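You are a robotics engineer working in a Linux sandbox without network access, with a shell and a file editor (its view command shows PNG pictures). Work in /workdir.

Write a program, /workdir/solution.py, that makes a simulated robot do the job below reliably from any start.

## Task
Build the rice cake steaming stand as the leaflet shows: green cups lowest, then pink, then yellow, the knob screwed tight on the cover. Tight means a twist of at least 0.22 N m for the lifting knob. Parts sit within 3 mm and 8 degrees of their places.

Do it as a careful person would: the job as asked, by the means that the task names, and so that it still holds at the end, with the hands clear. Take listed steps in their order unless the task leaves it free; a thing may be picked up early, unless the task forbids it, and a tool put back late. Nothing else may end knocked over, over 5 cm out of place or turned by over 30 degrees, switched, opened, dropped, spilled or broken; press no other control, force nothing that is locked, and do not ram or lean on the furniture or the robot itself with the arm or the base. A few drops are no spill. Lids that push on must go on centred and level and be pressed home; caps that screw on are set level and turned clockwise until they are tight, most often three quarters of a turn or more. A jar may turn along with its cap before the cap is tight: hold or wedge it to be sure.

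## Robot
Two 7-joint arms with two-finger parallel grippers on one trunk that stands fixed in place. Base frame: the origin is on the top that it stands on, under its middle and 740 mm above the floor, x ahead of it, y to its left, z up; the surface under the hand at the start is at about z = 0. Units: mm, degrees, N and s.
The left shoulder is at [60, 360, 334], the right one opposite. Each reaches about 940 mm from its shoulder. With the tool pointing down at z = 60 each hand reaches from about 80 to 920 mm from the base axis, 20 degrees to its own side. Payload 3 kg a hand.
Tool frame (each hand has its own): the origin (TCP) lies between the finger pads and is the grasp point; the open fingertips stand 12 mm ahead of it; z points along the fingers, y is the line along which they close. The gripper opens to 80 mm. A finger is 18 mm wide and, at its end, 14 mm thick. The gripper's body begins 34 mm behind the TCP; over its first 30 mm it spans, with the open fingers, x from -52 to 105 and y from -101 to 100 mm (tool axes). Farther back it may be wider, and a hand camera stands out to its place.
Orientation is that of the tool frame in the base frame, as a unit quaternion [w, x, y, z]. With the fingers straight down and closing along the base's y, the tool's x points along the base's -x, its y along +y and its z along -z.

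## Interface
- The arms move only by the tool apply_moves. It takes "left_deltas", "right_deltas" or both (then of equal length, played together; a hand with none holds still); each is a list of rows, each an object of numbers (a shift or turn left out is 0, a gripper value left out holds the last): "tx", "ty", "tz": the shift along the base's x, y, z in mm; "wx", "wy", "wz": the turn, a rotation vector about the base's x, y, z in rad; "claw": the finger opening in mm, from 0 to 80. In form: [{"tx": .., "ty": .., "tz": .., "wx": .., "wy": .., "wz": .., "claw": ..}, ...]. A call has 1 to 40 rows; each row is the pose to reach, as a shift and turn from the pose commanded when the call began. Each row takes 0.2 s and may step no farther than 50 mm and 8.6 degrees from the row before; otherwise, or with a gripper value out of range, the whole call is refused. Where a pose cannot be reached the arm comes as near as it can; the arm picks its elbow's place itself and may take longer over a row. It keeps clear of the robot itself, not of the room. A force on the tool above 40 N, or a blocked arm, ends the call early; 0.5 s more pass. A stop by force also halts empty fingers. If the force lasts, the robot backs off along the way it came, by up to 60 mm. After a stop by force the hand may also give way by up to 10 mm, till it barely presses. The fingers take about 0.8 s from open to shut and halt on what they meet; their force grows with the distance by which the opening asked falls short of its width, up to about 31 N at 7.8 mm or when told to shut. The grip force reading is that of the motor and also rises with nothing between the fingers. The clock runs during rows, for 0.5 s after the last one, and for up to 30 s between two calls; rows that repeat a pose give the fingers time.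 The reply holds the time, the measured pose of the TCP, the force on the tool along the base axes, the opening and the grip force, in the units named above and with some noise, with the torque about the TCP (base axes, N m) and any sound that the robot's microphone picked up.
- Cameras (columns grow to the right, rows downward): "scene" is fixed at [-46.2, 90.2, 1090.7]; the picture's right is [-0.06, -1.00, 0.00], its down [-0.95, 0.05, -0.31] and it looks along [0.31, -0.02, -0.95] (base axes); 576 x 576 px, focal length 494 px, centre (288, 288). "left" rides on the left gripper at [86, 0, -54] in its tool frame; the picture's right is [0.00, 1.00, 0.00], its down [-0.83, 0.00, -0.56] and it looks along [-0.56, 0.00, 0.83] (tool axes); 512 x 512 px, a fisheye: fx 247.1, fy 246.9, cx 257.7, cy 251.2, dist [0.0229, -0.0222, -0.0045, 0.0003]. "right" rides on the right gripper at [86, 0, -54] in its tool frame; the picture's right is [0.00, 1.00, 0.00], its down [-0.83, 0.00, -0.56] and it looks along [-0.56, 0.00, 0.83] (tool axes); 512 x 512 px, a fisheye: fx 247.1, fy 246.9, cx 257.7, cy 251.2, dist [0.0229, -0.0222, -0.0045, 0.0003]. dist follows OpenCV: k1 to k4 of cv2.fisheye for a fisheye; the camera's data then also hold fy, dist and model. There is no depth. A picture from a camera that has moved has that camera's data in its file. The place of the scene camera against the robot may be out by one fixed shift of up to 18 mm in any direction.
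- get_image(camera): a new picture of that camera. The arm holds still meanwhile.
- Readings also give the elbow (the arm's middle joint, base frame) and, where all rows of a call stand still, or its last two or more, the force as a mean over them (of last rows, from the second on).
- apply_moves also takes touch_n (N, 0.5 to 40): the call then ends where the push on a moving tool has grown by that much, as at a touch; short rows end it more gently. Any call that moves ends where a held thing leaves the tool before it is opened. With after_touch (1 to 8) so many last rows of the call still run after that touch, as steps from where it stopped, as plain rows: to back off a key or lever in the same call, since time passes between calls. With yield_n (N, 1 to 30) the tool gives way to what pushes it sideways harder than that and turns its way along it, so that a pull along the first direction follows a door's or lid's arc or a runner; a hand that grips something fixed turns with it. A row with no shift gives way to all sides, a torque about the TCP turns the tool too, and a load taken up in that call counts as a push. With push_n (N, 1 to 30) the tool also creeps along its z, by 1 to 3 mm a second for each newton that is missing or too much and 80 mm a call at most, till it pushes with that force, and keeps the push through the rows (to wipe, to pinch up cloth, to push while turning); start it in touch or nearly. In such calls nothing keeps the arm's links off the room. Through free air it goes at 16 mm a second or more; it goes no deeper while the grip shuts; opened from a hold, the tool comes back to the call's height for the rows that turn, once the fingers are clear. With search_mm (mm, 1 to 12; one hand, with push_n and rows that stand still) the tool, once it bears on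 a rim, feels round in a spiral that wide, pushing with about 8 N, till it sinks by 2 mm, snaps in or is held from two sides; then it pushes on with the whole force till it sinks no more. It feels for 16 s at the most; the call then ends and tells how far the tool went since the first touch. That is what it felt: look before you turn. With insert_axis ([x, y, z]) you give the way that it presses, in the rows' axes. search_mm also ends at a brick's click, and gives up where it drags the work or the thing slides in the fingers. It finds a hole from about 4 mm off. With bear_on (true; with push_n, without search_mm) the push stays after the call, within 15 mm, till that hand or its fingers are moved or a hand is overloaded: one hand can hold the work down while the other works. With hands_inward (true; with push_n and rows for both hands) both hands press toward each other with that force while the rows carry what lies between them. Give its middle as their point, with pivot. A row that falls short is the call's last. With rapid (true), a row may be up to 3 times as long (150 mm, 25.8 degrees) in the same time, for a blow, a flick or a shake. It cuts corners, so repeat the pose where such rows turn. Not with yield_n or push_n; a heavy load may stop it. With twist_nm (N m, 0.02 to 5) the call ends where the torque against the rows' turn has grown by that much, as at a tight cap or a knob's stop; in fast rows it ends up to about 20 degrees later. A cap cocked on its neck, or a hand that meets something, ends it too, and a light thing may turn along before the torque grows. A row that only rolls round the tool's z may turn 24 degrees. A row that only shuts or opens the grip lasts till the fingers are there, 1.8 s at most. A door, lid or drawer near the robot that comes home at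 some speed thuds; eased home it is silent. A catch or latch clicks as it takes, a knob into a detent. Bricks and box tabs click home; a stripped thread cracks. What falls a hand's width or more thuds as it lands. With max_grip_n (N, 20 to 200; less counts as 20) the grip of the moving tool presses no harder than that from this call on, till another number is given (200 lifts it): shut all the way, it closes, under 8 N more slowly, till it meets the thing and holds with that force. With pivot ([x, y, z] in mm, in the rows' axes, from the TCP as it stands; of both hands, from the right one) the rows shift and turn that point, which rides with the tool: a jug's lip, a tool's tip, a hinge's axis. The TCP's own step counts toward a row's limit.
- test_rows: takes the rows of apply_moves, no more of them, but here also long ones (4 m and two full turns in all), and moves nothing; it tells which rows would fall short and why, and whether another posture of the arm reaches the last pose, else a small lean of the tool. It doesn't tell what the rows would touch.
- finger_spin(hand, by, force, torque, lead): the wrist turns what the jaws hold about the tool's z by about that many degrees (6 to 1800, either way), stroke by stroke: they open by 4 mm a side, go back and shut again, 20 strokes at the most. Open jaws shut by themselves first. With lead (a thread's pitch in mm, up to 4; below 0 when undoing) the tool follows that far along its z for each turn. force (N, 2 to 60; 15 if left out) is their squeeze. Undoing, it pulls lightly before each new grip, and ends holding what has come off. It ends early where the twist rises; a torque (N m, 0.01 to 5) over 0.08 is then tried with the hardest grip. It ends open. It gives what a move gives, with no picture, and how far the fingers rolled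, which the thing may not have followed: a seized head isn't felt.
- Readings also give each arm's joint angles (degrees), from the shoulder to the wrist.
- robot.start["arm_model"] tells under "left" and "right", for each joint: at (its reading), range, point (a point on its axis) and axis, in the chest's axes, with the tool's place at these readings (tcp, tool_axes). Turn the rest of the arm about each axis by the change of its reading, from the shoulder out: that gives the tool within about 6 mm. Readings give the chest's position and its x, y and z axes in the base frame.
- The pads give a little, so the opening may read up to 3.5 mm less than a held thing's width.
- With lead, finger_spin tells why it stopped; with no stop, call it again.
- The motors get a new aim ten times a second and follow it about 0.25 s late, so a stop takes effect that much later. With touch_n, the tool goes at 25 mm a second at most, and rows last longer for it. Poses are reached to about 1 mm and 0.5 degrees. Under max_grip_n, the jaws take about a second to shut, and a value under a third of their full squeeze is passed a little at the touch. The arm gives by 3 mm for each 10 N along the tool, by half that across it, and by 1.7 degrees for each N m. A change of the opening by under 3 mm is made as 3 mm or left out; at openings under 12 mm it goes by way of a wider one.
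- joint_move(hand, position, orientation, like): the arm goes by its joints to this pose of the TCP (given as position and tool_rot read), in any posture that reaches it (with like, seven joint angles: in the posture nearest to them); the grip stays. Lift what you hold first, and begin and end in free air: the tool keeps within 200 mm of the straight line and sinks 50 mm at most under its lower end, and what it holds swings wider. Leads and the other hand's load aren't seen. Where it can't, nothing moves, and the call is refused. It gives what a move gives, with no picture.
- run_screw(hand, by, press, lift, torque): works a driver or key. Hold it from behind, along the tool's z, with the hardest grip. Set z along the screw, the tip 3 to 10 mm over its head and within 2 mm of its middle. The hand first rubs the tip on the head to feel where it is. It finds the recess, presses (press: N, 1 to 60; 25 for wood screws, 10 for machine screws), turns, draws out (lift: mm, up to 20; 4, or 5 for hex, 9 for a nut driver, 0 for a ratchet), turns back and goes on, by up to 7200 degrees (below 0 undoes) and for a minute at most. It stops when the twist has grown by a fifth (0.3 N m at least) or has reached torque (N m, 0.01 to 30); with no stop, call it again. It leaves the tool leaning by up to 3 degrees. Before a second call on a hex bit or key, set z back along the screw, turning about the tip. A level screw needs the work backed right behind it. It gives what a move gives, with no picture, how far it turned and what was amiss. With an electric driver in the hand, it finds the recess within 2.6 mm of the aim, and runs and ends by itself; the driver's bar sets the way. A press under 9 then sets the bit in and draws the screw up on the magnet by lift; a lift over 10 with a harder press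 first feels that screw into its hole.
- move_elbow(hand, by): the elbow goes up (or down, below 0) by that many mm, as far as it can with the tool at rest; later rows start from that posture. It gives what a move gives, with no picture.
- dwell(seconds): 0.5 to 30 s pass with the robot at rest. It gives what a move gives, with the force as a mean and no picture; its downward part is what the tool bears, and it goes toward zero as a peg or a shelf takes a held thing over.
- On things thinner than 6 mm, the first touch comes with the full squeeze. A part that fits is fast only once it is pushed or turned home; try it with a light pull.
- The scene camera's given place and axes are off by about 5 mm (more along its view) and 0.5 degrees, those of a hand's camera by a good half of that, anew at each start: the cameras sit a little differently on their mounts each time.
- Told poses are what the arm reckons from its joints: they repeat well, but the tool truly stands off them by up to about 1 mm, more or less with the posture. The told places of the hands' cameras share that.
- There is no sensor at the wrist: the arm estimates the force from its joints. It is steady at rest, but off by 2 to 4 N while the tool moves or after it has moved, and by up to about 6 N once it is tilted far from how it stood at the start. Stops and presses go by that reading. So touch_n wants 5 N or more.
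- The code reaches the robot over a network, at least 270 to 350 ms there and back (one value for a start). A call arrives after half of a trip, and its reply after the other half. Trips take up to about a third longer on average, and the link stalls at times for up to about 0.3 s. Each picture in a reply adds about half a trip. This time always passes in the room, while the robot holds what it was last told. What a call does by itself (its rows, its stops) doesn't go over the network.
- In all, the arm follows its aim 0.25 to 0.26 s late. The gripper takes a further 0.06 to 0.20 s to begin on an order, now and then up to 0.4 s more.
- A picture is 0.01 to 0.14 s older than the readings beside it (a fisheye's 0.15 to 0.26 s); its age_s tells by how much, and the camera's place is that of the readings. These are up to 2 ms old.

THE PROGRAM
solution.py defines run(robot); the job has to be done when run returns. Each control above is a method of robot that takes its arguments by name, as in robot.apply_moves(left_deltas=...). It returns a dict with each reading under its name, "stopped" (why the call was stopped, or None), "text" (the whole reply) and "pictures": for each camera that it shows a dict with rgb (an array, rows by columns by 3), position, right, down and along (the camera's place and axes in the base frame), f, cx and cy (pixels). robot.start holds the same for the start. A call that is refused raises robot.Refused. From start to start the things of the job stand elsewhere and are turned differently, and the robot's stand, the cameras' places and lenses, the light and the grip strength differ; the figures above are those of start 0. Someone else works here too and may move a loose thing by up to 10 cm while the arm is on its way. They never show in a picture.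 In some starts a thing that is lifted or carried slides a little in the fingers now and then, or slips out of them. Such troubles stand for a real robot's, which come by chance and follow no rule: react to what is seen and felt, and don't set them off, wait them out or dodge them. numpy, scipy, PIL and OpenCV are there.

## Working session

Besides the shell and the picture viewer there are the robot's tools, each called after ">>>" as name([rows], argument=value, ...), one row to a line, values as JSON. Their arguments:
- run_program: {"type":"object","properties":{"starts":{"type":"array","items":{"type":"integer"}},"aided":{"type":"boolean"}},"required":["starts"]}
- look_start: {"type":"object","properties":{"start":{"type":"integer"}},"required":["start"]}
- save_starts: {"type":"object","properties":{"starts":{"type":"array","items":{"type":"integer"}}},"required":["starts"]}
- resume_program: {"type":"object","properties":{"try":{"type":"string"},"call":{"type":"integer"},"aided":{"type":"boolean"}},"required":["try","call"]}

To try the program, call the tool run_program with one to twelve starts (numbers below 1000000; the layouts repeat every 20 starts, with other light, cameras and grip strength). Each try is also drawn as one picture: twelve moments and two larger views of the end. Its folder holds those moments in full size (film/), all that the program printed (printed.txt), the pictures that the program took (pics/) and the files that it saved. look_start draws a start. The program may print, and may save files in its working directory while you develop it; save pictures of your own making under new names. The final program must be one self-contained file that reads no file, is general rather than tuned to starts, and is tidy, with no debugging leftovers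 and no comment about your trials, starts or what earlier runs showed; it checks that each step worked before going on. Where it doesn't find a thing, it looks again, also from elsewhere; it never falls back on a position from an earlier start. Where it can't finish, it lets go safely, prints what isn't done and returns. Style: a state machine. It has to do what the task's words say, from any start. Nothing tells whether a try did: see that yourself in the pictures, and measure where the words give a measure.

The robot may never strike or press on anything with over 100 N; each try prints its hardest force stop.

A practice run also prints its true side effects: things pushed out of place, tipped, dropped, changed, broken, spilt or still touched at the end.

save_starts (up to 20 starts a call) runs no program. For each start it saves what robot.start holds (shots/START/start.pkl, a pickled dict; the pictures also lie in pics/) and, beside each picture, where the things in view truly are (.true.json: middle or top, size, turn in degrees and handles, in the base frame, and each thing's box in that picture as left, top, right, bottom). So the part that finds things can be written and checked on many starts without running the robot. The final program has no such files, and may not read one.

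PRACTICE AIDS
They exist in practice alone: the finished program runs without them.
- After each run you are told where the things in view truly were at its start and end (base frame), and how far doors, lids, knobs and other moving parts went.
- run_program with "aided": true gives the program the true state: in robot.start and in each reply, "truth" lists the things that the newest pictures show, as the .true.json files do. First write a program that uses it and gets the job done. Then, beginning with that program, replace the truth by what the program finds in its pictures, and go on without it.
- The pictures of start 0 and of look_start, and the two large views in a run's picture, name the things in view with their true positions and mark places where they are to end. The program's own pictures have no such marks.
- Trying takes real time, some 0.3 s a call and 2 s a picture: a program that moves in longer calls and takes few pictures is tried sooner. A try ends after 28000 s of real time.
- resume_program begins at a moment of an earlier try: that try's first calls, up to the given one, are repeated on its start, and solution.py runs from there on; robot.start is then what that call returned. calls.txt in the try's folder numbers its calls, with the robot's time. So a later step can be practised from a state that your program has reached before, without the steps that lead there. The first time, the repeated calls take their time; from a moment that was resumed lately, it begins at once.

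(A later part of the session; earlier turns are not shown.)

```bash
cd /workdir/dev; wc -l src/*; cat src/60_job.py
```

```text
  189 src/10_base.py
   83 src/20_arm.py
   98 src/30_room.py
  352 src/40_vision.py
  183 src/45_find.py
  297 src/50_hand.py
  114 src/55_grasps.py
  571 src/60_job.py
 1887 total
# ---------------------------------------------------------------- the job

PATIENCE = 9                    # setbacks that are put up with for one part
EASY = 80                       # a part that costs more to take is compared with others
DETOUR = 130                    # the cost of putting a part down on the way
STROKE, LAST_BIT = 226, 14      # of one turn of the wrist: till the twist grows, and on against it
PRESS = 10                      # on the knob, so that the stand does not turn along
TWIST, TIGHT = 0.3, 0.22        # N m that end a stroke, and that the knob has to bear
TWIST_DOUBT = 0.05              # of a single reading
SHORTFALL = 1.2                 # by which a held cup seems nearer to the camera than it is
LOOSELY = (16, 10, 6, 3.5, 2.5, 1.5, 1.5)       # reaches, in pixels, to follow a part that has moved
CALIBRATION = (                 # looks at the base: from which side, lean, distance and aim from its foot
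    (-85, 5, 280, (0, 90, 60)), (-40, -30, 270, (0, -70, 60)), (0, 10, 340, (110, 0, 60)),
    (40, -15, 260, (0, 70, 60)), (85, 5, 280, (0, -90, 60)))


@dataclass(eq=False)
class Plan:
    """How a part is taken, and whether it then goes straight onto the stand."""
    part: Part
    hand: Hand
    reach: Reach
    cost: float
    direct: bool


class Job:
    """The state machine: each state is a method that gives the next one."""

    def __init__(self, robot):
        readings = dict(robot.start)
        self.hands = {name: Hand(robot, name, readings) for name in SIDE}
        self.room = Room((374, 50), robot.start['pictures']['scene']['position'], doubt=200)
        self.stack, self.loose = [], []         # the parts on the stand, and the others
        self.hand = self.hands['left']          # the hand at work
        self.part = self.plan = None            # the part in question, and how it is taken
        self.reach = None                       # the way to its place
        self.calibrated = False
        self.twists = []                        # that the knob bore, stroke by stroke
        self.setbacks = self.record = 0         # since the stand had more parts than ever, and how many
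        self.dice = np.random.default_rng(0)

    def run(self, state):
        while state:
            try:
                state = state()
            except Setback as setback:
                print(f'Setback: {setback}.')
                self.setbacks += 1
                state = self.recover
            if len(self.stack) > self.record:
                self.setbacks, self.record = 0, len(self.stack)
            if self.setbacks > PATIENCE:
                return self.give_up()

    # ------------------------------------------------------------ moving about

    @property
    def parts(self):
        return self.stack + self.loose

    @property
    def due(self):
        return next(iter(LEAFLET[len(self.stack):]), None)

    @property
    def top(self):
        """The index of the stand's top plate."""
        return max(index for index, part in enumerate(self.stack) if part.kind in FLAT)

    def other(self, hand):
        return self.hands['left' if hand.name == 'right' else 'right']

    def nearest_hands(self, point):
        return sorted(self.hands.values(), key=lambda hand: norm(point - SHOULDER[hand.name]))

    def obstacles(self, hand, parts, gap, load=None, now=False):
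        """What is in a hand's way, with the other arm where it waits, or where it is now."""
        other = self.other(hand)
        joints = other.joints if now or other.home is None else other.home
        return Obstacles(self.room, parts, other.name, joints, gap, load)

    def travel(self, hand, joints):
        self.hand = hand
        obstacles = self.obstacles(hand, self.parts, hand.gap, hand.load, now=True)
        hand.travel(find_route(hand, obstacles, joints, self.dice))

    def park(self, hand):
        if hand.home is None:
            hand.home = waiting_posture(hand, self.obstacles(hand, [], 80))
        if norm(hand.tool.p - forward(hand.name, hand.home)[0]) > 20:
            self.travel(hand, hand.home)

    def begin(self, hand, reach):
        """Takes a hand to the first pose of a reach, with the other arm out of the way."""
        self.park(self.other(hand))
        self.travel(hand, reach.joints)

    def view_of(self, hands, point, distance, heading, lean):
        """Takes a picture of a point, about from the given distance and side."""
        def cost(other_heading, other_lean):
            return abs(other_heading - heading) + 2 * abs(other_lean - lean)

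        found = []
        for farther, hand in itertools.product((1, 1.3, 1.7), hands):
            options = viewpoints(point, distance * farther, heading + np.arange(-180, 180, 15),
                                 lean + np.array([0, -12, 12, 24]), cost)
            reach = best_reach(hand, self.obstacles(hand, self.parts, hand.gap), options, 15, 30)
            if reach:
                found.append((reach.cost + 150 * farther, hand, reach))
                if reach.cost < 170:
                    break
        if not found:
            raise Setback('no place was found to look from')
        _, hand, reach = min(found, key=lambda option: option[0])
        self.begin(hand, reach)
        return hand.look()

    def placing_obstacles(self, hand, load, taken=None):
        """A load is made to fit what it goes on, which therefore is no obstacle."""
        parts = [part for part in self.loose if part is not taken]
        parts += [part for part in self.stack if load.kind == 'cup' and part.kind != 'tier']
        return self.obstacles(hand, parts, OPENING[load.kind], load)

    def placing_cost(self, hand, part, hold):
        load = replace(part, pose=hold.inverse())
        reach = best_reach(hand, self.placing_obstacles(hand, load, part), placings(load, self.stack))
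        return reach.cost if reach else np.inf

    def taking(self, hand, part, holds):
        others = [other for other in self.parts if other is not part]
        return best_reach(hand, self.obstacles(hand, others, OPENING[part.kind]), holds)

    def direct_plans(self, hand, part, leans):
        reach = self.taking(hand, part, working_holds(part, leans))
        cost = reach.cost + self.placing_cost(hand, part, reach.aim) if reach else np.inf
        return [Plan(part, hand, reach, cost, True)] if cost < np.inf else []

    def setting_down(self, hand, load, taken=None):
        others = [other for other in self.parts if other is not taken]
        obstacles = self.obstacles(hand, others, OPENING[load.kind], load)
        return best_reach(hand, obstacles, free_places(load, self.room, others))

    def detours(self, part, afterwards):
        for hand in self.hands.values():
            reach = self.taking(hand, part, shifting_holds(part))
            onward = reach and self.setting_down(hand, replace(part, pose=reach.aim.inverse()), part)
            if onward:
                yield Plan(part, hand, reach, reach.cost + onward.cost + DETOUR * (1 + 2 * part.shifts) + afterwards, False)

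    # ------------------------------------------------------------ keeping track

    def sight_load(self, hand, view):
        """Measures how the load sits in the fingers. One picture tells little about depth, so a
        small part that shows where it should is taken not to have slid."""
        part, expected = hand.carried, hand.carried
        fit([part], [view], (), (5, 1, 5, 1, 8, 8), LOOSELY, held=True)
        if part.kind == 'cover':
            part.pose = part.pose @ level(0, 0, 0, bore_yaw(part, view))
        if mark(part, [view], ()) < 0.3:
            raise Setback(f'the {part.name} is not seen in the fingers')
        shift, sight = part.middle - expected.middle, unit(expected.middle - view.pose.p)
        if part.kind not in PLATES and norm(np.cross(shift, sight)) < 1.2:
            part.pose += -np.clip(shift @ sight, -3, 3) * sight
        hand.load.pose = view.tool.inverse() @ part.pose

    def sight_stand(self, views, others, shift=0):
        """Follows the stand by its top plate and what is on it; tells whether it was found."""
        top, before = self.top, [part.pose for part in self.stack]
        for part in self.stack:
            part.pose += shift
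        fit(self.stack[top:], views, others, (6, 6, 1, 0.3, 0.3, 6), LOOSELY[1:])
        found = mark(self.stack[top], views, others) > 0.25
        moved = (self.stack[top].pose.p - before[top].p) * [1, 1, 0] * found
        for part, pose in zip(self.stack[:top] if found else self.stack, before):
            part.pose = pose + moved
        return found

    def seek_stand(self, views):
        """Looks for the stand where it was and, if it has been moved, round about."""
        lead = self.stack[self.top]
        views = best_views(views, lead.middle, 2)
        if not self.sight_stand(views, self.stack):
            shifts = sorted(np.mgrid[-120:121:12, -120:121:12, 0:1].reshape(3, -1).T,
                            key=lambda shift: -resemblance(replace(lead, pose=lead.pose + shift), views))
            if not any(self.sight_stand(views, self.stack, shift) for shift in shifts[:12]):
                raise Setback('the stand is not in sight')

    def sight_rod(self, view):
        """Measures the rod's tip from above."""
        base = self.stack[0]
        pose, contrast = find_tip(replace(base, pose=level(*base.pose.p[:2], BOARD_TOP, base.pose.yaw)), view)
        if contrast > 0.15:
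            base.pose = pose

    def find_placed(self, views, places):
        """Counts the next part as done if the views show it in one of the places. The colour
        of a cup is no help there, as the bright plate washes it out."""
        kind, colour = self.due
        for place in places:
            part = Part(kind, place, colour, True)
            fit([part], views, self.parts, (2, 2, 5, 4, 4, 5), LOOSELY[2:])
            off = place.local(part.pose.p)
            if ((sharpness if kind == 'cup' else mark)(part, views, self.parts) > 0.45 and part.pose.tilt < 7
                    and norm(off[:2]) < 3.5 and abs(off[2]) < 5 + (kind == 'knob') * THREAD / 2):
                part.pose = level(*part.pose.p[:2], place.p[2], part.pose.yaw)
                self.stack.append(part)
                return True
        return False

    def recount(self):
        """Looks down on the stand and tells anew what lies on its top plate. Gives the view."""
        hands, spot = (self.hand, self.other(self.hand)), self.stack[self.top].pose.p + 20 * UP
        view = self.view_of(hands, spot, max(200, 260 - spot[2]), bearing(spot - SHOULDER[self.hand.name]), -25)
        if self.due and self.due[0] != 'cup':
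            self.find_placed([view], next_places(self.stack, self.due[0]))
        if self.stack[self.top].kind == 'tier':
            self.sight_stand([view], self.parts)
            del self.stack[self.top + 1:]
            while self.due[0] == 'cup' and self.find_placed([view], next_places(self.stack, 'cup')):
                pass
        return view

    # ------------------------------------------------------------ states: getting to know the scene

    def clear(self):
        """Takes the hands up and back from wherever they start."""
        hands = sorted(self.hands.values(), key=lambda hand: -SIDE[hand.name] * hand.tool.p[1])
        for hand in hands:
            x, y, z = hand.tool.p
            hand.slide(Pose(np.array([min(x, 460), y + 40 * SIDE[hand.name], max(z, 340)]), hand.tool.R))
        for hand in hands[::-1] if self.setbacks % 2 else hands:
            self.park(hand)
        return self.orient

    def orient(self):
        """Finds the board, which tells where the furniture is, and the stand's base on it."""
        views = []
        for hand in self.hands.values():
            y = SIDE[hand.name] * 110 + self.dice.uniform(-30, 30) * min(self.setbacks, 3)
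            views.append(self.view_of([hand], np.array([526, y, BOARD_TOP]), 420, 0, -10))
            hand.camera.balance(views[-1])
        board = find_board(views)
        if board is None:
            raise Setback('the board is not in sight')
        room = Room(board, self.room.tripod)
        self.stack = [base for view in views for base in discover([view], room, [], LEAFLET[:1])][:1]
        if not self.stack:
            raise Setback('the base is not in sight')
        self.room = room
        for hand in self.hands.values():
            hand.home = None
        return self.calibrate

    def calibrate(self):
        """Learns how each camera sits on its mount from a round of looks at the base."""
        base = self.stack[0]
        for hand in (self.hand, self.other(self.hand)):
            facing = bearing(base.pose.p - SHOULDER[hand.name]) * 0.5
            views = [self.view_of([hand], base.pose.p + about_z(facing + side) @ aim, distance, facing + side, lean)
                     for side, lean, distance, aim in CALIBRATION]
            base.pose = level(*base.pose.p[:2], BOARD_TOP, base.pose.yaw)
            fit([base], views, (), (10, 10, 0.5, 0.1, 0.1, 0.1), LOOSELY, camera=hand.camera)
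            fit([base], views, (), (3, 3, 0.5, 0.1, 0.1, 20), (2.5, 2.5, 1.5, 1.5), camera=hand.camera)
            if mark(base, views, ()) < 0.6:
                self.stack, hand.camera.mount = [], Camera().mount
                raise Setback('the base is not where it was')
        self.calibrated = True
        return self.survey

    def survey(self):
        """Looks over the whole bench; from other places each time that this has to be repeated."""
        views, stray = [], min(self.setbacks, 4) / 4
        for offset in SIDE[self.hand.name] * np.array([430, 150, -150, -430]):
            point = np.r_[self.room.board + [152, offset] + stray * self.dice.uniform(-90, 50, 2), BOARD_TOP]
            hands = [self.hands['left' if offset > 0 else 'right']]
            views.append(self.view_of(hands, point, 420, stray * self.dice.uniform(-50, 50), -10))
        self.seek_stand(views)
        if self.setbacks:
            views.append(self.recount())
        self.loose = discover(views, self.room, self.stack, LEAFLET[len(self.stack):])
        return self.choose

    # ------------------------------------------------------------ states: one part

    def choose(self):
        """Settles which part is taken next, with which hand and in which hold. Where none of the
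        sort that is due is easy to take, one of them or a neighbour is put somewhere better first."""
        if not self.due:
            return self.straddle
        parts = [part for part in self.loose if part.sort == self.due]
        if not parts:
            raise Setback(f'no {name_of(self.due)} is in sight')
        parts.sort(key=lambda part: (not part.checked or part.pose.tilt > 15, norm(part.pose.p - self.stack[0].pose.p)))
        kind = parts[0].kind
        ways = [(self.placing_cost(hand, parts[0], working_hold(kind, 0, min(leans))) + min(leans.values()), hand, leans)
                for hand in self.hands.values() for leans in LEANS[kind]]
        ways.sort(key=lambda way: way[0])
        afterwards, plans = min(5000, ways[0][0]), []
        for part, (placing, hand, leans) in itertools.product(parts, ways):
            if not part.checked:
                self.part = part
                return self.inspect
            if kind in PLATES or placing < min([np.inf] + [plan.cost for plan in plans]):
                plans += self.direct_plans(hand, part, leans)
            if plans and plans[-1].cost < afterwards + EASY:
                break
        if min([np.inf] + [plan.cost for plan in plans]) > afterwards + DETOUR:
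            plans += [plan for part in parts for plan in self.detours(part, afterwards)]
        for part in sorted(self.loose, key=partial(apart, parts[0])):
            if not plans and part not in parts and apart(part, parts[0]) < 110:
                if not part.checked:
                    self.part = part
                    return self.inspect
                plans += self.detours(part, afterwards)
        if not plans:
            raise Setback(f'no {parts[0].name} can be reached')
        self.plan = min(plans, key=lambda plan: plan.cost)
        self.part, self.hand = self.plan.part, self.plan.hand
        return self.approach

    def inspect(self):
        """Looks closely from two sides to tell which way a part lies."""
        part, hands = self.part, self.nearest_hands(self.part.middle)
        others = [other for other in self.parts if other is not part]
        facing = bearing(part.middle - SHOULDER[hands[0].name])
        views = [self.view_of(hands, part.middle, 170, facing + side, -8) for side in (-55, 55)]
        floors = floors_at(part.middle, self.room, others, 20)
        found, sureness = identify(*part.sort, part.middle, views, others, floors, sure=1)
        if sureness < 0.45:
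            raise Setback(f'the {part.name} is not where it was')
        part.pose, part.checked = levelled(found, floors).pose, True
        return self.choose

    def approach(self):
        """Goes above the part and makes sure that it and its neighbours are still there."""
        hand, part, reach = self.hand, self.part, self.plan.reach
        self.park(self.other(hand))
        hand.grip(OPENING[part.kind])
        self.travel(hand, reach.joints)
        view = hand.look()
        others = [other for other in self.parts if other is not part]
        tipping = 0.1 if part.pose.tilt < 0.5 else 2
        fit([part], [view], others, (6, 6, 1.5 * tipping, tipping, tipping, 5), LOOSELY)
        if mark(part, [view], others) < 0.25:
            raise Setback(f'the {part.name} is not where it was')
        for other in self.loose:
            if other is not part and norm(other.middle - part.middle) < 200 and missing(other, view, self.parts):
                raise Setback(f'the {other.name} is not where it was')
        tool = part.pose @ reach.aim
        if norm(tool.p - reach.path[-1].p) > 6:
            return self.choose
        reach.path[-1] = tool
        return self.grasp

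    def grasp(self):
        hand, part = self.hand, self.part
        above, tool = self.plan.reach.path
        if hand.slide(tool, 8, touch_n=9) and hand.tool.p[2] > tool.p[2] + 3:
            raise Setback(f'the fingers met something above the {part.name}')
        hand.arrived(tool)
        hand.grip(0, max_grip_n=20 if part.kind == 'cup' else 200)
        if abs(hand.gap - HOLD_WIDTH[part.kind]) > 3:
            raise Setback(f'the fingers missed the {part.name}')
        pose = hand.tool.inverse() @ part.pose
        pose = Pose(pose.p, swing(pose.axis, unit(pose.axis * [1, 0, 1])) @ pose.R)
        hand.load = replace(part, pose=Pose(pose.p * [1, 0, 1], pose.R))
        self.loose.remove(part)
        hand.go(above)
        return self.carry

    def carry(self):
        """Brings the load to the stand and measures both in one picture."""
        hand, load = self.hand, self.hand.load
        obstacles = self.placing_obstacles(hand, load)
        planned = self.plan.direct and best_reach(hand, obstacles, placings(load, self.stack))
        if not planned:
            return self.put_aside
        self.begin(hand, planned)
        view = hand.look()
        self.sight_load(hand, view)
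        if not self.sight_stand([view], [*self.parts, hand.carried]):
            self.plan.direct = False
            raise Setback('the stand is not where it was')
        if load.kind != 'cup':
            self.sight_rod(view)
        self.reach = min(placings(load, self.stack), default=None, key=lambda reach: (
            norm(reach.path[0].p - hand.tool.p) + norm(turn_of(reach.path[0].R @ hand.tool.R.T))))
        if (not self.reach or norm(self.reach.path[0].p - hand.tool.p) > 12
                or norm(turn_of(self.reach.path[0].R @ hand.tool.R.T)) > 15
                or clearance(self.placing_obstacles(hand, load), self.reach.path) < 1.5):
            self.setbacks += 0.25
            return self.carry
        return {'cup': self.seat, 'knob': self.screw}.get(load.kind, self.thread)

    def seat(self):
        """Lowers a cup into its seat. It is not pressed there: that would jolt the others out."""
        hand, work = self.hand, self.reach.path[-1]
        work += SHORTFALL * unit(work.R[:, 0] * [1, 1, 0])
        hand.go(work + 12 * UP)
        if hand.slide(work, 3, touch_n=6) and hand.tool.p[2] > work.p[2] + 5:
            self.plan.direct = False
            raise Setback('the cup did not go into its seat')
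        return self.release

    def thread(self):
        """Lowers a plate over the rod, as far as the gripper's palm lets it."""
        hand = self.hand
        astray = np.r_[self.dice.normal(0, 0.4 * min(int(self.setbacks), 2), 2), 0]
        above, work = (pose + astray for pose in self.reach.path[-2:])
        hand.go(above)
        hand.go(above + -12 * UP)
        for target, step, force in ((above + -22 * UP, 4, 7), (above + -36 * UP, 2.5, 8), (work, 5, 12)):
            if hand.slide(target, step, touch_n=force) and hand.tool.p[2] > work.p[2] + 3:
                raise Setback(f'the {hand.load.name} did not go over the rod')
        return self.release

    def screw(self):
        """Sets the knob on the stud and gives it a first turn."""
        hand = self.hand
        hand.go(self.reach.path[-2])
        hand.roll(-STROKE / 2 - hand.wound, 8, -UP)
        stud = self.stack[0].pose.place(HEIGHT['base'] * UP)
        on_stud = level(*stud, hand.carried.pose.yaw) @ hand.load.pose.inverse()
        hand.go(on_stud + 10 * UP)
        hand.go(on_stud + 3 * UP)
        if not hand.slide(on_stud + -5 * UP, 0.8, touch_n=6):
            raise Setback('the knob did not meet the stud')
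        hand.roll(STROKE + LAST_BIT, 6, -UP, pivot=(hand.carried.pose.p - hand.tool.p).tolist(), push_n=6)
        self.reach.path = [hand.tool + 25 * UP, hand.tool]
        return self.release

    def release(self):
        hand = self.hand
        hand.grip(OPENING[hand.load.kind])
        hand.load = None
        hand.go(self.reach.path[-2])
        if not self.find_placed([hand.look()], [self.reach.aim]):
            raise Setback('the part does not sit in its place')
        print(f'The {self.stack[-1].name} is in place.')
        return self.audit if self.stack[-1].kind == 'cup' and self.due[0] != 'cup' else self.choose

    def audit(self):
        """Makes sure that all four cups of a tier still sit in their seats before they are covered."""
        self.recount()
        if self.due[0] == 'cup':
            raise Setback('a cup has left its seat')
        return self.choose

    def put_aside(self):
        """Puts the load down on the board, as nearly upright as can be, to take it anew."""
        hand, load = self.hand, self.hand.load
        reach = self.setting_down(hand, load)
        if not reach:
            raise Setback(f'there is no place to put the {load.name} down')
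        self.begin(hand, reach)
        self.sight_load(hand, hand.look())
        hand.slide(hand.tool + (self.room.floor(reach.aim.p) - hand.carried.underside()) * UP, 5, touch_n=6)
        hand.grip(OPENING[load.kind])
        self.loose.append(replace(hand.carried, checked=False, shifts=load.shifts + 1))
        hand.load = None
        hand.go(reach.path[0])
        self.setbacks += 0.5
        return self.survey if self.setbacks > 1 else self.choose

    # ------------------------------------------------------------ states: the end

    def straddle(self):
        """Measures the stand from above and brings open fingers over the knob."""
        cover, knob = self.stack[-2:]
        knob.pose = level(*cover.pose.p[:2], knob.pose.p[2])
        load = replace(knob, pose=working_hold('knob', 0, 0).inverse())
        reaches = [(best_reach(hand, self.placing_obstacles(hand, load), placings(load, self.stack[:-1])), hand)
                   for hand in self.hands.values()]
        reach, hand = min(reaches, key=lambda pair: pair[0].cost - 40 * (pair[1] is self.hand) if pair[0] else np.inf)
        if not reach:
            raise Setback('the knob can not be reached')
        self.begin(hand, reach)
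        hand.grip(OPENING['knob'])
        if not self.sight_stand([hand.look()], self.parts):
            raise Setback('the stand is not where it was')
        hand.go(Pose(knob.pose.p + 50 * UP, reach.path[-1].R))
        self.twists = []
        return self.tighten

    def tighten(self):
        """One stroke: takes the knob anew and turns it. The twist that it bears in the end is
        what the wrist is relieved of when the fingers open."""
        hand, knob = self.hand, self.stack[-1]
        hand.roll(-STROKE / 2 - hand.wound, 22)
        hand.go(level(*knob.pose.p) @ working_hold('knob', bearing(-hand.tool.R[:, 0]), 0), 10)
        hand.grip(0, max_grip_n=200)
        if abs(hand.gap - HOLD_WIDTH['knob']) > 3:
            self.stack.pop()
            raise Setback('the fingers missed the knob')
        hand.roll(STROKE, 11, push_n=PRESS, twist_nm=TWIST)
        hand.roll(LAST_BIT, 2, push_n=PRESS)
        twist = hand.twist
        hand.grip(OPENING['knob'])
        self.twists.append(twist - hand.twist)
        if self.twists[-1] >= TIGHT + TWIST_DOUBT or sum(twist >= TIGHT for twist in self.twists[-3:]) > 1:
            return self.review
        if len(self.twists) > 25:
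            self.setbacks += PATIENCE / 2
            raise Setback('the knob does not get tight')
        return self.tighten

    def review(self):
        """Looks from the side whether the knob has come down on the cover."""
        hand, cover, knob = self.hand, self.stack[-2], replace(self.stack[-1])
        hand.go(hand.tool + 50 * UP)
        view = self.view_of([hand, self.other(hand)], knob.middle, 150, bearing(knob.middle - SHOULDER[hand.name]), 30)
        knob.pose = cover.pose + HEIGHT['cover'] * UP
        fit([knob], [view], (), (1, 1, 5, 0.5, 0.5, 0.1), LOOSELY[1:])
        if mark(knob, [view], ()) < 0.45 or knob.pose.p[2] > cover.pose.p[2] + HEIGHT['cover'] + 3:
            self.setbacks += PATIENCE / 4
            raise Setback('the knob is not down on the cover')
        print(f'The knob is tight: it bore {max(self.twists[-3:]):.2f} N m.')
        return self.finish

    def finish(self):
        for hand in (self.hand, self.other(self.hand)):
            with suppress(Setback):
                self.park(hand)

    # ------------------------------------------------------------ states: setbacks

    def recover(self):
        """Gets the hand clear after a setback, and picks the job up from what is known."""
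        hand = self.hand
        if hand.load and abs(hand.gap - HOLD_WIDTH[hand.load.kind]) > 3:
            hand.load = None
        if not hand.load and hand.gap < 50:
            hand.grip(hand.gap + 14)
        self.rise(hand)
        if hand.load:
            self.plan.direct &= self.setbacks < 3
            return self.carry
        if not self.stack:
            return self.clear
        return self.survey if self.calibrated else self.calibrate

    def rise(self, hand):
        lowest = self.obstacles(hand, [], hand.gap, hand.load).lowest(hand.tool)
        goal = HEADROOM + 6
        if self.stack and norm((hand.tool.p - self.stack[0].pose.p)[:2]) < 30:
            goal = BOARD_TOP + HEIGHT['base'] + 16
        elif self.stack and norm((hand.tool.p - self.stack[0].pose.p)[:2]) < 70:
            goal = max(goal, self.stack[-1].pose.p[2] + 55)
        if lowest < goal:
            hand.slide(hand.tool + (goal - lowest) * UP, 15)

    def give_up(self):
        """Sets down what is held, on a free place or else on what is below, and stands clear."""
        hand = self.hand
        with suppress(Setback):
            if self.recover() == self.carry:
                self.put_aside()
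        with suppress(Setback):
            if hand.load:
                hand.slide(hand.tool + -hand.carried.underside() * UP, 5, touch_n=6)
                hand.grip(OPENING[hand.load.kind])
                hand.load = None
                self.rise(hand)
        print('Not done:', ', '.join([*map(name_of, LEAFLET[len(self.stack):]), 'tightening the knob']))
        self.finish()


def run(robot):
    job = Job(robot)
    job.run(job.clear)
```

```bash
cd /workdir/dev; cat src/10_base.py src/50_hand.py
```

```text
"""Builds the rice cake steaming stand: three tiers of cups on a square rod, cover and knob.

Lengths are in mm, angles in degrees, forces in N; poses are in the robot's base frame.
"""
import itertools
from contextlib import suppress
from dataclasses import dataclass, replace
from functools import cached_property, partial

import cv2
import numpy as np
from scipy.spatial.distance import cdist
from scipy.spatial.transform import Rotation

# ---------------------------------------------------------------- the kit and the bench

COLOURS = ('green', 'pink', 'yellow')           # from the lowest tier up
PLATES = ('tier', 'cover')
FLAT = ('base', *PLATES)
LEAFLET = [('base', ''), *(sort for colour in COLOURS for sort in [('tier', '')] + [('cup', colour)] * 4),
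           ('cover', ''), ('knob', '')]
SOLIDS = {                                      # cylinders along a part: radius, from, to
    'base': ((60.5, 0, 7), (13.4, 7, 22), (6, 22, 174.5), (3, 174.5, 183.5)),
    'tier': ((73.8, 0, 3), (10.9, 3, 44)),
    'cover': ((73.8, 0, 3), (10.9, 3, 22)),
    'cup': ((15.5, 0, 12), (21.85, 12, 30)),
    'knob': ((8.6, 0, 13.7), (16.5, 13.7, 26)),
}
HEIGHT = {kind: solids[-1][2] for kind, solids in SOLIDS.items()}
WIDTH = {kind: max(solid[0] for solid in solids) for kind, solids in SOLIDS.items()}
COLLAR, PLATE, CUP_FOOT, THREAD = 22, 3, 12, 7
ROD_HALF, ROD_CHAMFER, BORE_HALF, SEAT_RADIUS = 5.0, 3.0, 5.45, 17.2
SEATS = np.array([[x, y, 0] for x, y in ((1, 1), (-1, 1), (-1, -1), (1, -1))]) * 48 / np.sqrt(2)
BOARD_TOP, BOARD_HALF = 14.0, np.array([161.0, 413.0])
UP = np.array([0.0, 0.0, 1.0])


# ---------------------------------------------------------------- geometry

def norm(v):
    return np.sqrt(np.einsum('...i,...i', v, v))


def unit(v):
    return v / (norm(v)[..., None] + 1e-12)


def turn(vector):
    """The rotation by a rotation vector in degrees."""
    return cv2.Rodrigues(np.radians(np.asarray(vector, float)))[0]


def turn_of(R):
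    """The rotation vector of a rotation, in degrees."""
    return Rotation.from_matrix(R).as_rotvec(degrees=True)


def about_z(angle):
    c, s = np.cos(np.radians(angle)), np.sin(np.radians(angle))
    o = np.zeros_like(c)
    return np.stack([c, -s, o, s, c, o, o, o, o + 1], -1).reshape(np.shape(c) + (3, 3))


def about_y(angle):
    c, s = np.cos(np.radians(angle)), np.sin(np.radians(angle))
    o = np.zeros_like(c)
    return np.stack([c, o, s, o, o + 1, o, -s, o, c], -1).reshape(np.shape(c) + (3, 3))


def swing(a, b):
    """The shortest rotation that takes the direction a to b."""
    axis = np.cross(a, b)
    return turn(unit(axis) * np.degrees(np.arctan2(norm(axis), a @ b)))


def bearing(v):
    return np.degrees(np.arctan2(v[1], v[0]))


def wrap(angle, period=360):
    return (angle + period / 2) % period - period / 2


def spokes(count):
    """Level unit vectors, evenly spread."""
    a = (np.arange(count) + 0.5) * 2 * np.pi / count
    return np.c_[np.cos(a), np.sin(a), 0 * a]


@dataclass(eq=False)
class Pose:
    p: np.ndarray
    R: np.ndarray

    def __matmul__(self, other):
        return Pose(self.p + self.R @ other.p, self.R @ other.R)

    def __add__(self, shift):
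        return Pose(self.p + shift, self.R)

    def inverse(self):
        return Pose(-self.p @ self.R, self.R.T)

    def place(self, points):
        return self.p + points @ self.R.T

    def local(self, points):
        return (points - self.p) @ self.R

    @property
    def axis(self):
        return self.R[:, 2]

    @property
    def tilt(self):
        return np.degrees(np.arccos(np.clip(self.R[2, 2], -1, 1)))

    @property
    def yaw(self):
        return bearing((swing(self.axis, UP) @ self.R)[:, 0])


def level(x, y, z, yaw=0.0):
    return Pose(np.array([x, y, z], float), about_z(yaw))


def name_of(sort):
    return ' '.join(sort[::-1]).strip()


@dataclass(eq=False)
class Part:
    """A piece of the kit; its pose has the origin under its middle and z along its axis."""
    kind: str
    pose: Pose
    colour: str = ''
    checked: bool = False       # whether it is certain which way up it lies
    shifts: int = 0             # how often it has been put aside

    @property
    def sort(self):
        return self.kind, self.colour

    @property
    def name(self):
        return name_of(self.sort)

    @property
    def middle(self):
        return self.pose.p + self.pose.axis * HEIGHT[self.kind] / 2

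    def skin(self, spacing):
        """Points on the part's surface, in its own axes."""
        rings = []
        for radius, low, high in SOLIDS[self.kind]:
            radii = np.arange(radius, 0, -1.5 * spacing) if radius > 20 else [radius]
            heights = np.linspace(low, high, 2 + int((high - low) / spacing))
            for r, z in {*((radius, z) for z in heights), *((r, high) for r in radii)}:
                rings.append(r * spokes(max(6, int(6.3 * r / spacing))) + z * UP)
        return np.concatenate(rings)

    def underside(self):
        """The height of its lowest point."""
        slope = np.sin(np.radians(self.pose.tilt))
        return min(self.pose.p[2] + z * self.pose.axis[2] - radius * slope
                   for radius, *ends in SOLIDS[self.kind] for z in ends)

    def hides(self, points, eye, margin=0.0, own=False):
        """Tells for each point whether the part lies between it and the eye. Points of its own
        are not hidden by the cylinder that they belong to."""
        start = self.pose.local(points)
        way = self.pose.local(eye) - start
        rise = np.where(np.abs(way[:, 2]) < 1e-6, 1e-6, way[:, 2])
        nearest = -(start[:, :2] * way[:, :2]).sum(1) / ((way[:, :2] ** 2).sum(1) + 1e-9)
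        hidden = np.zeros(len(points), bool)
        for radius, low, high in SOLIDS[self.kind]:
            a, b = (low - margin - start[:, 2]) / rise, (high + margin - start[:, 2]) / rise
            a, b = np.maximum(np.minimum(a, b), 0), np.minimum(np.maximum(a, b), 1)
            at = start[:, :2] + np.clip(nearest, a, b)[:, None] * way[:, :2]
            within = (norm(start[:, :2]) < radius + 0.1) & (np.abs(2 * start[:, 2] - low - high) < high - low + 0.2)
            hidden |= (a < b) & (norm(at) < radius + margin) & ~(own & within)
        return hidden


def apart(a, b):
    """The room between two parts, seen from above."""
    return norm((a.middle - b.middle)[:2]) - WIDTH[a.kind] - WIDTH[b.kind]


# ---------------------------------------------------------------- driving a hand

class Setback(Exception):
    """A step did not go as planned."""


class Refusal(Setback):
    """The robot would not make a move."""


class Hand:
    """One arm with its gripper and camera."""

    def __init__(self, robot, name, readings):
        self.robot, self.name, self.readings = robot, name, readings
        self.camera = Camera()
        self.load = None        # the part that it holds, with its pose in the tool's axes
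        self.home = None        # the posture in which it waits
        self.trail = [self.joints]      # the postures that it last went through
        self.shunned = []       # postures that the arm would not work in

    def reading(self, name):
        return np.array(self.readings[f'{self.name}_{name}'], float)

    @property
    def tool(self):
        return Pose(self.reading('position'), Rotation.from_quat(np.roll(self.reading('tool_rot'), -1)).as_matrix())

    @property
    def joints(self):
        return self.reading('joint angles')

    @property
    def gap(self):
        return float(self.reading('finger_gap'))

    @property
    def twist(self):
        """The torque against a clockwise turn."""
        return -self.reading('wrist_torque') @ self.tool.axis

    @property
    def wound(self):
        """How far the last joint is turned clockwise from the middle of its range."""
        return (self.joints[6] - LIMITS[6].mean()) * MIRROR[self.name][6]

    @property
    def carried(self):
        """What it holds, as it is in the room."""
        return replace(self.load, pose=self.tool @ self.load.pose)

    def call(self, control, **arguments):
        try:
            reply = getattr(self.robot, control)(**arguments)
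        except self.robot.Refused as refusal:
            raise Refusal(f'{control} was refused: {refusal}') from refusal
        self.readings.update(reply)
        if 'left the tool' in (reply['stopped'] or ''):
            raise Setback(f'something slipped out of the {self.name} hand')
        return reply

    def play(self, rows, **options):
        return self.call('apply_moves', **{f'{self.name}_deltas': rows}, **options)['stopped']

    def grip(self, opening, **options):
        self.play([{'claw': float(opening)}], **options)

    def follow(self, poses, **options):
        """Moves the tool through a row of poses; tells whether a touch stopped it."""
        tool = self.tool
        rows = [np.r_[pose.p - tool.p, np.radians(turn_of(pose.R @ tool.R.T))].tolist() for pose in poses]
        return bool(self.play([dict(zip(('tx', 'ty', 'tz', 'wx', 'wy', 'wz'), row)) for row in rows], **options))

    def slide(self, target, step=35.0, **options):
        """Moves the tool along a straight line; tells whether a touch stopped it."""
        tool = self.tool
        shift, spin = target.p - tool.p, turn_of(target.R @ tool.R.T)
        count = int(np.clip(np.ceil(max(norm(shift) / step, norm(spin) / 7)), 1, 40))
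        return self.follow([Pose(tool.p + share * shift, turn(share * spin) @ tool.R)
                            for share in np.arange(1, count + 1) / count], **options)

    def roll(self, angle, step, axis=None, **options):
        """Turns the tool clockwise about its own axis, or about another; tells whether it was stopped."""
        spin = np.radians(angle) * (self.tool.axis if axis is None else axis)
        count = int(abs(angle) / step - 1e-6) + 1
        return bool(self.play([dict(zip(('wx', 'wy', 'wz'), (spin * share).tolist()))
                               for share in np.arange(1, count + 1) / count], **options))

    def arrived(self, target):
        if norm(self.tool.p - target.p) > 4 or norm(turn_of(target.R @ self.tool.R.T)) > 3:
            self.shunned.append(self.trail[-1])
            raise Setback(f'the {self.name} hand fell short')

    def go(self, target, step=35.0):
        """A straight move that has to arrive; after pressing, the arm takes two goes at it."""
        for _ in range(2):
            if self.slide(target, step):
                raise Setback(f'the {self.name} hand met something on its way')
            if norm(self.tool.p - target.p) < 2.5:
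                break
        self.arrived(target)

    def travel(self, route):
        """Goes through a row of postures, in steps that leave the arm no choice of way."""
        self.trail = [self.joints, *route]
        for start, goal in zip(self.trail, route):
            count = int(np.ceil(np.abs(goal - start).max() / (45 if self.load else 70)))
            for joints in np.linspace(start, goal, count + 1)[1:]:
                self.assume(joints)

    def assume(self, joints):
        """Goes to a posture near by: by the joints or, where that is refused, by the tool's way there."""
        goal = Pose(*forward(self.name, joints))
        try:
            stopped = self.call('joint_move', hand=self.name, position=goal.p.tolist(), like=joints.tolist(),
                                orientation=np.roll(Rotation.from_matrix(goal.R).as_quat(), 1).tolist())['stopped']
        except Refusal:
            stopped = self.follow(map(Pose, *forward(self.name, np.linspace(self.joints, joints, 29)[1:])))
        if stopped:
            raise Setback(f'the {self.name} arm was stopped on its way')
        self.arrived(goal)

    def look(self):
        picture = self.robot.get_image(camera=self.name)['pictures'][self.name]
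        return View(picture, self.camera, self.tool, self.gap)


# ---------------------------------------------------------------- planning

HEADROOM = 68                   # loads are carried this high, above all that lies about


@dataclass(eq=False)
class Reach:
    """A way to a piece of work: the arm goes to the first pose by its joints, and on from there
    in straight lines."""
    path: list
    cost: float = 0.0
    aim: object = None          # what it is for: a hold on a part, or a place for one
    joints: np.ndarray = None


def discomfort(hand, joints):
    """Near the joints' limits or far from the plain posture, the arm strays from its planned way."""
    _, (elbow, _), (wrist, _), (tcp, _) = chain(hand.name, joints)
    room, twists = slack(joints), np.abs(joints[:, [2, 4]])
    cost = 3 * np.maximum(0, 22 - room) + 20 * np.maximum(0, 12 - room) + 0.25 * np.maximum(0, 640 - elbow[:, 2])
    cost += (0.4 * np.maximum(0, twists - 35) + 3 * np.maximum(0, twists - 75)).sum(1)
    for posture in hand.shunned:
        *_, (bad_wrist, _), (bad_tcp, _) = chain(hand.name, posture)
        cost += 250 * ((norm(wrist - bad_wrist) < 60) & (norm(tcp - bad_tcp) < 90))
    return cost


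def best_posture(hand, obstacles, path):
    """The posture to begin a path in, and its cost."""
    chain = [inverse(hand.name, path[0])]
    cost = 0.08 * np.abs(chain[0] - hand.joints).sum(1)
    for pose in path[1:]:
        postures = inverse(hand.name, pose)
        if not len(postures) or not len(cost):
            return None, np.inf
        apart = (np.abs(chain[-1][:, None] - postures) * [0.4, 1, 0.4, 1, 1, 1, 1]).max(-1)
        chain.append(postures[apart.argmin(1)])
        cost = cost + np.where(apart.min(1) < 45, np.maximum(0, apart.min(1) - 20), np.inf)
    cost = cost + np.max([discomfort(hand, postures) for postures in chain], axis=0)
    few = np.argsort(cost)[:60:4]
    if not len(few):
        return None, np.inf
    gaps = obstacles.for_arm(hand.name, np.array([chain[0][few], chain[-1][few]])).min(0)
    cost = np.where(gaps > 0, cost[few] + 2 * np.maximum(0, 25 - gaps), np.inf)
    return chain[0][few[cost.argmin()]], cost.min()


def clearance(obstacles, path):
    """How near the gripper comes to things on the last leg of a path, or its load before that."""
    work, above = path[-1], path[max(len(path) - 2, 0)]
    gap = min(obstacles.for_tool(work, False), 4 * obstacles.over_bench(work))
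    if gap > 0:
        gap = min(gap, obstacles.for_tool(path[0]))
    if gap > 0 and above is not work:
        gap = min(gap, *(obstacles.for_tool(work + (above.p - work.p) * share, False) for share in (0.3, 0.6)))
    return gap


def best_reach(hand, obstacles, options, least=2.5, ample=14.0):
    """The cheapest of some reaches that is clear of things and within the arm's range."""
    def awkward(option):
        tool = option.path[-1]
        natural = bearing(tool.p - SHOULDER[hand.name])
        return 0.08 * abs(wrap(bearing(-tool.R[:, 0]) - natural))

    best, postures_tried = Reach([], np.inf), 0
    for option in sorted(options, key=lambda option: option.cost + awkward(option)):
        cost = option.cost + awkward(option)
        if cost >= best.cost or (best.path and postures_tried > 30):
            break
        gap = clearance(obstacles, option.path)
        cost += 100 * max(0, 1 - gap / ample) ** 2
        if gap >= least and cost < best.cost:
            joints, strain = best_posture(hand, obstacles, option.path)
            postures_tried += 1
            if cost + strain < best.cost:
                best = replace(option, cost=cost + strain, joints=joints)
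    return best if best.path else None


def waiting_posture(hand, obstacles):
    """With the hand far to the side, and the shoulder turned so that it is slim from the front."""
    for way in SIDE[hand.name] * np.arange(70, -21, -15):
        tool = Pose(SHOULDER[hand.name] + about_z(way) @ [400, 0, 25], tool_axes(way))
        postures = inverse(hand.name, tool)
        joints = postures[(discomfort(hand, postures) + np.abs(postures[:, 0])).argmin()]
        if min(obstacles.for_tool(tool), obstacles.for_arm(hand.name, joints)) > 30:
            return joints
    raise Setback(f'the {hand.name} arm has no place to wait')


def find_route(hand, obstacles, goal, dice):
    """A row of postures that leads clear of everything from where the arm is to a goal. Trees of
    postures grow from both ends till they meet."""
    start = hand.joints
    ends = [Pose(*forward(hand.name, joints)) for joints in (start, goal)]
    end_gaps = [(tool.p, obstacles.for_tool(tool), obstacles.for_arm(hand.name, joints), obstacles.lowest(tool))
                for tool, joints in zip(ends, (start, goal))]
    widening = np.full(3, 0.12)     # how fast the room must grow with the distance from a cramped end
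    steepest = max(-0.8 if hand.load else -0.45, *(tool.axis[2] + 0.1 for tool in ends))

    def advance(a, b):
        """The share of the direct way between two postures that is clear."""
        p, R = forward(hand.name, np.linspace(a, b, 9))
        length = norm(np.diff(p, axis=0)).sum() + 100 * norm(np.diff(R, axis=0).reshape(8, 9)).sum()
        joints = np.linspace(a, b, 2 + int(length / 18))
        p, R = forward(hand.name, joints)
        wanted = np.array([22.0, 15.0, HEADROOM + obstacles.room.doubt])
        for at, *gaps in end_gaps:
            wanted = np.minimum(wanted, np.array(gaps) - 2 + widening * norm(p - at)[:, None])
        for index, (tool, (gap, arm_gap, low)) in enumerate(zip(map(Pose, p, R), wanted)):
            if index and (tool.axis[2] > steepest or obstacles.lowest(tool) < low or obstacles.for_tool(tool) < gap
                          or obstacles.for_arm(hand.name, joints[index]) < arm_gap):
                return (index - 1) / (len(joints) - 1)
        return 1

    def wander(joints):
        """A posture near by, mostly with the tool higher and more upright."""
        p, R = forward(hand.name, joints)
        size = dice.uniform(0.2, 1)
        p = np.minimum(p + size * dice.normal([0, 0, 80], 70), [1e3, 1e3, 440])
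        R = about_z(size * dice.normal(0, 30)) @ turn(dice.uniform(0, size) * turn_of(swing(R[:, 2], -UP))) @ R
        postures = inverse(hand.name, Pose(p, R))
        postures = postures[discomfort(hand, postures) < max(80, *1.1 * discomfort(hand, joints[None]))]
        costs = norm(postures - joints) + 1.5 * dice.random() ** 2 * np.minimum(discomfort(hand, postures), 300)
        return postures[costs.argmin()] if len(postures) else joints

    def shortened(way):
        route = []
        while len(way) > 1:
            index = next((index for index in range(len(way) - 1, 1, -1) if advance(way[0], way[index]) == 1), 1)
            route, way = route + [way[index]], way[index:]
        return route

    if advance(start, goal) == 1:
        return [goal]
    trees, routes = ([[start]], [[goal]]), []       # each branch is the row of postures from the root
    for attempt in range(1200):
        if attempt % 200 == 100:
            widening *= [0.8, 0.4, 0.8]
            branch = [start]
            for joints in hand.trail[::-1]:         # the way that it came by may lead out again
                if advance(branch[-1], joints) == 1:
                    branch = [*branch, joints]
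                    trees[0].append(branch)
        side = attempt % 2
        branch = trees[side][int(len(trees[side]) * dice.random())]
        joints = wander(branch[-1])
        if advance(branch[-1], joints) == 1:
            branch = [*branch, joints]
            other = min(trees[1 - side], key=lambda other: norm(other[-1] - joints) * dice.uniform(1, 1.3))
            share = advance(joints, other[-1])
            trees[side].append(branch)
            if share == 1:
                routes.append(shortened((branch + other[::-1])[::-1 if side else 1]))
            elif share > 0.25:
                trees[side].append([*branch, joints + 0.8 * share * (other[-1] - joints)])
        if len(routes) > 2 or (routes and attempt > 40):
            return min(routes, key=lambda route: (norm(np.diff([start, *route], axis=0)) + 25).sum())
    hand.shunned.append(goal)
    raise Setback(f'the {hand.name} arm finds no clear way')


def viewpoints(point, distance, headings, leans, cost=lambda heading, lean: 0):
    """Reaches from which the camera has a point in the middle of its picture."""
    for heading, lean in itertools.product(headings, leans):
        R = tool_axes(heading, lean)
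        yield Reach([Pose(point - R @ (CAMERA_AT + distance * CAMERA_LOOKS), R)], cost(heading, lean))
```

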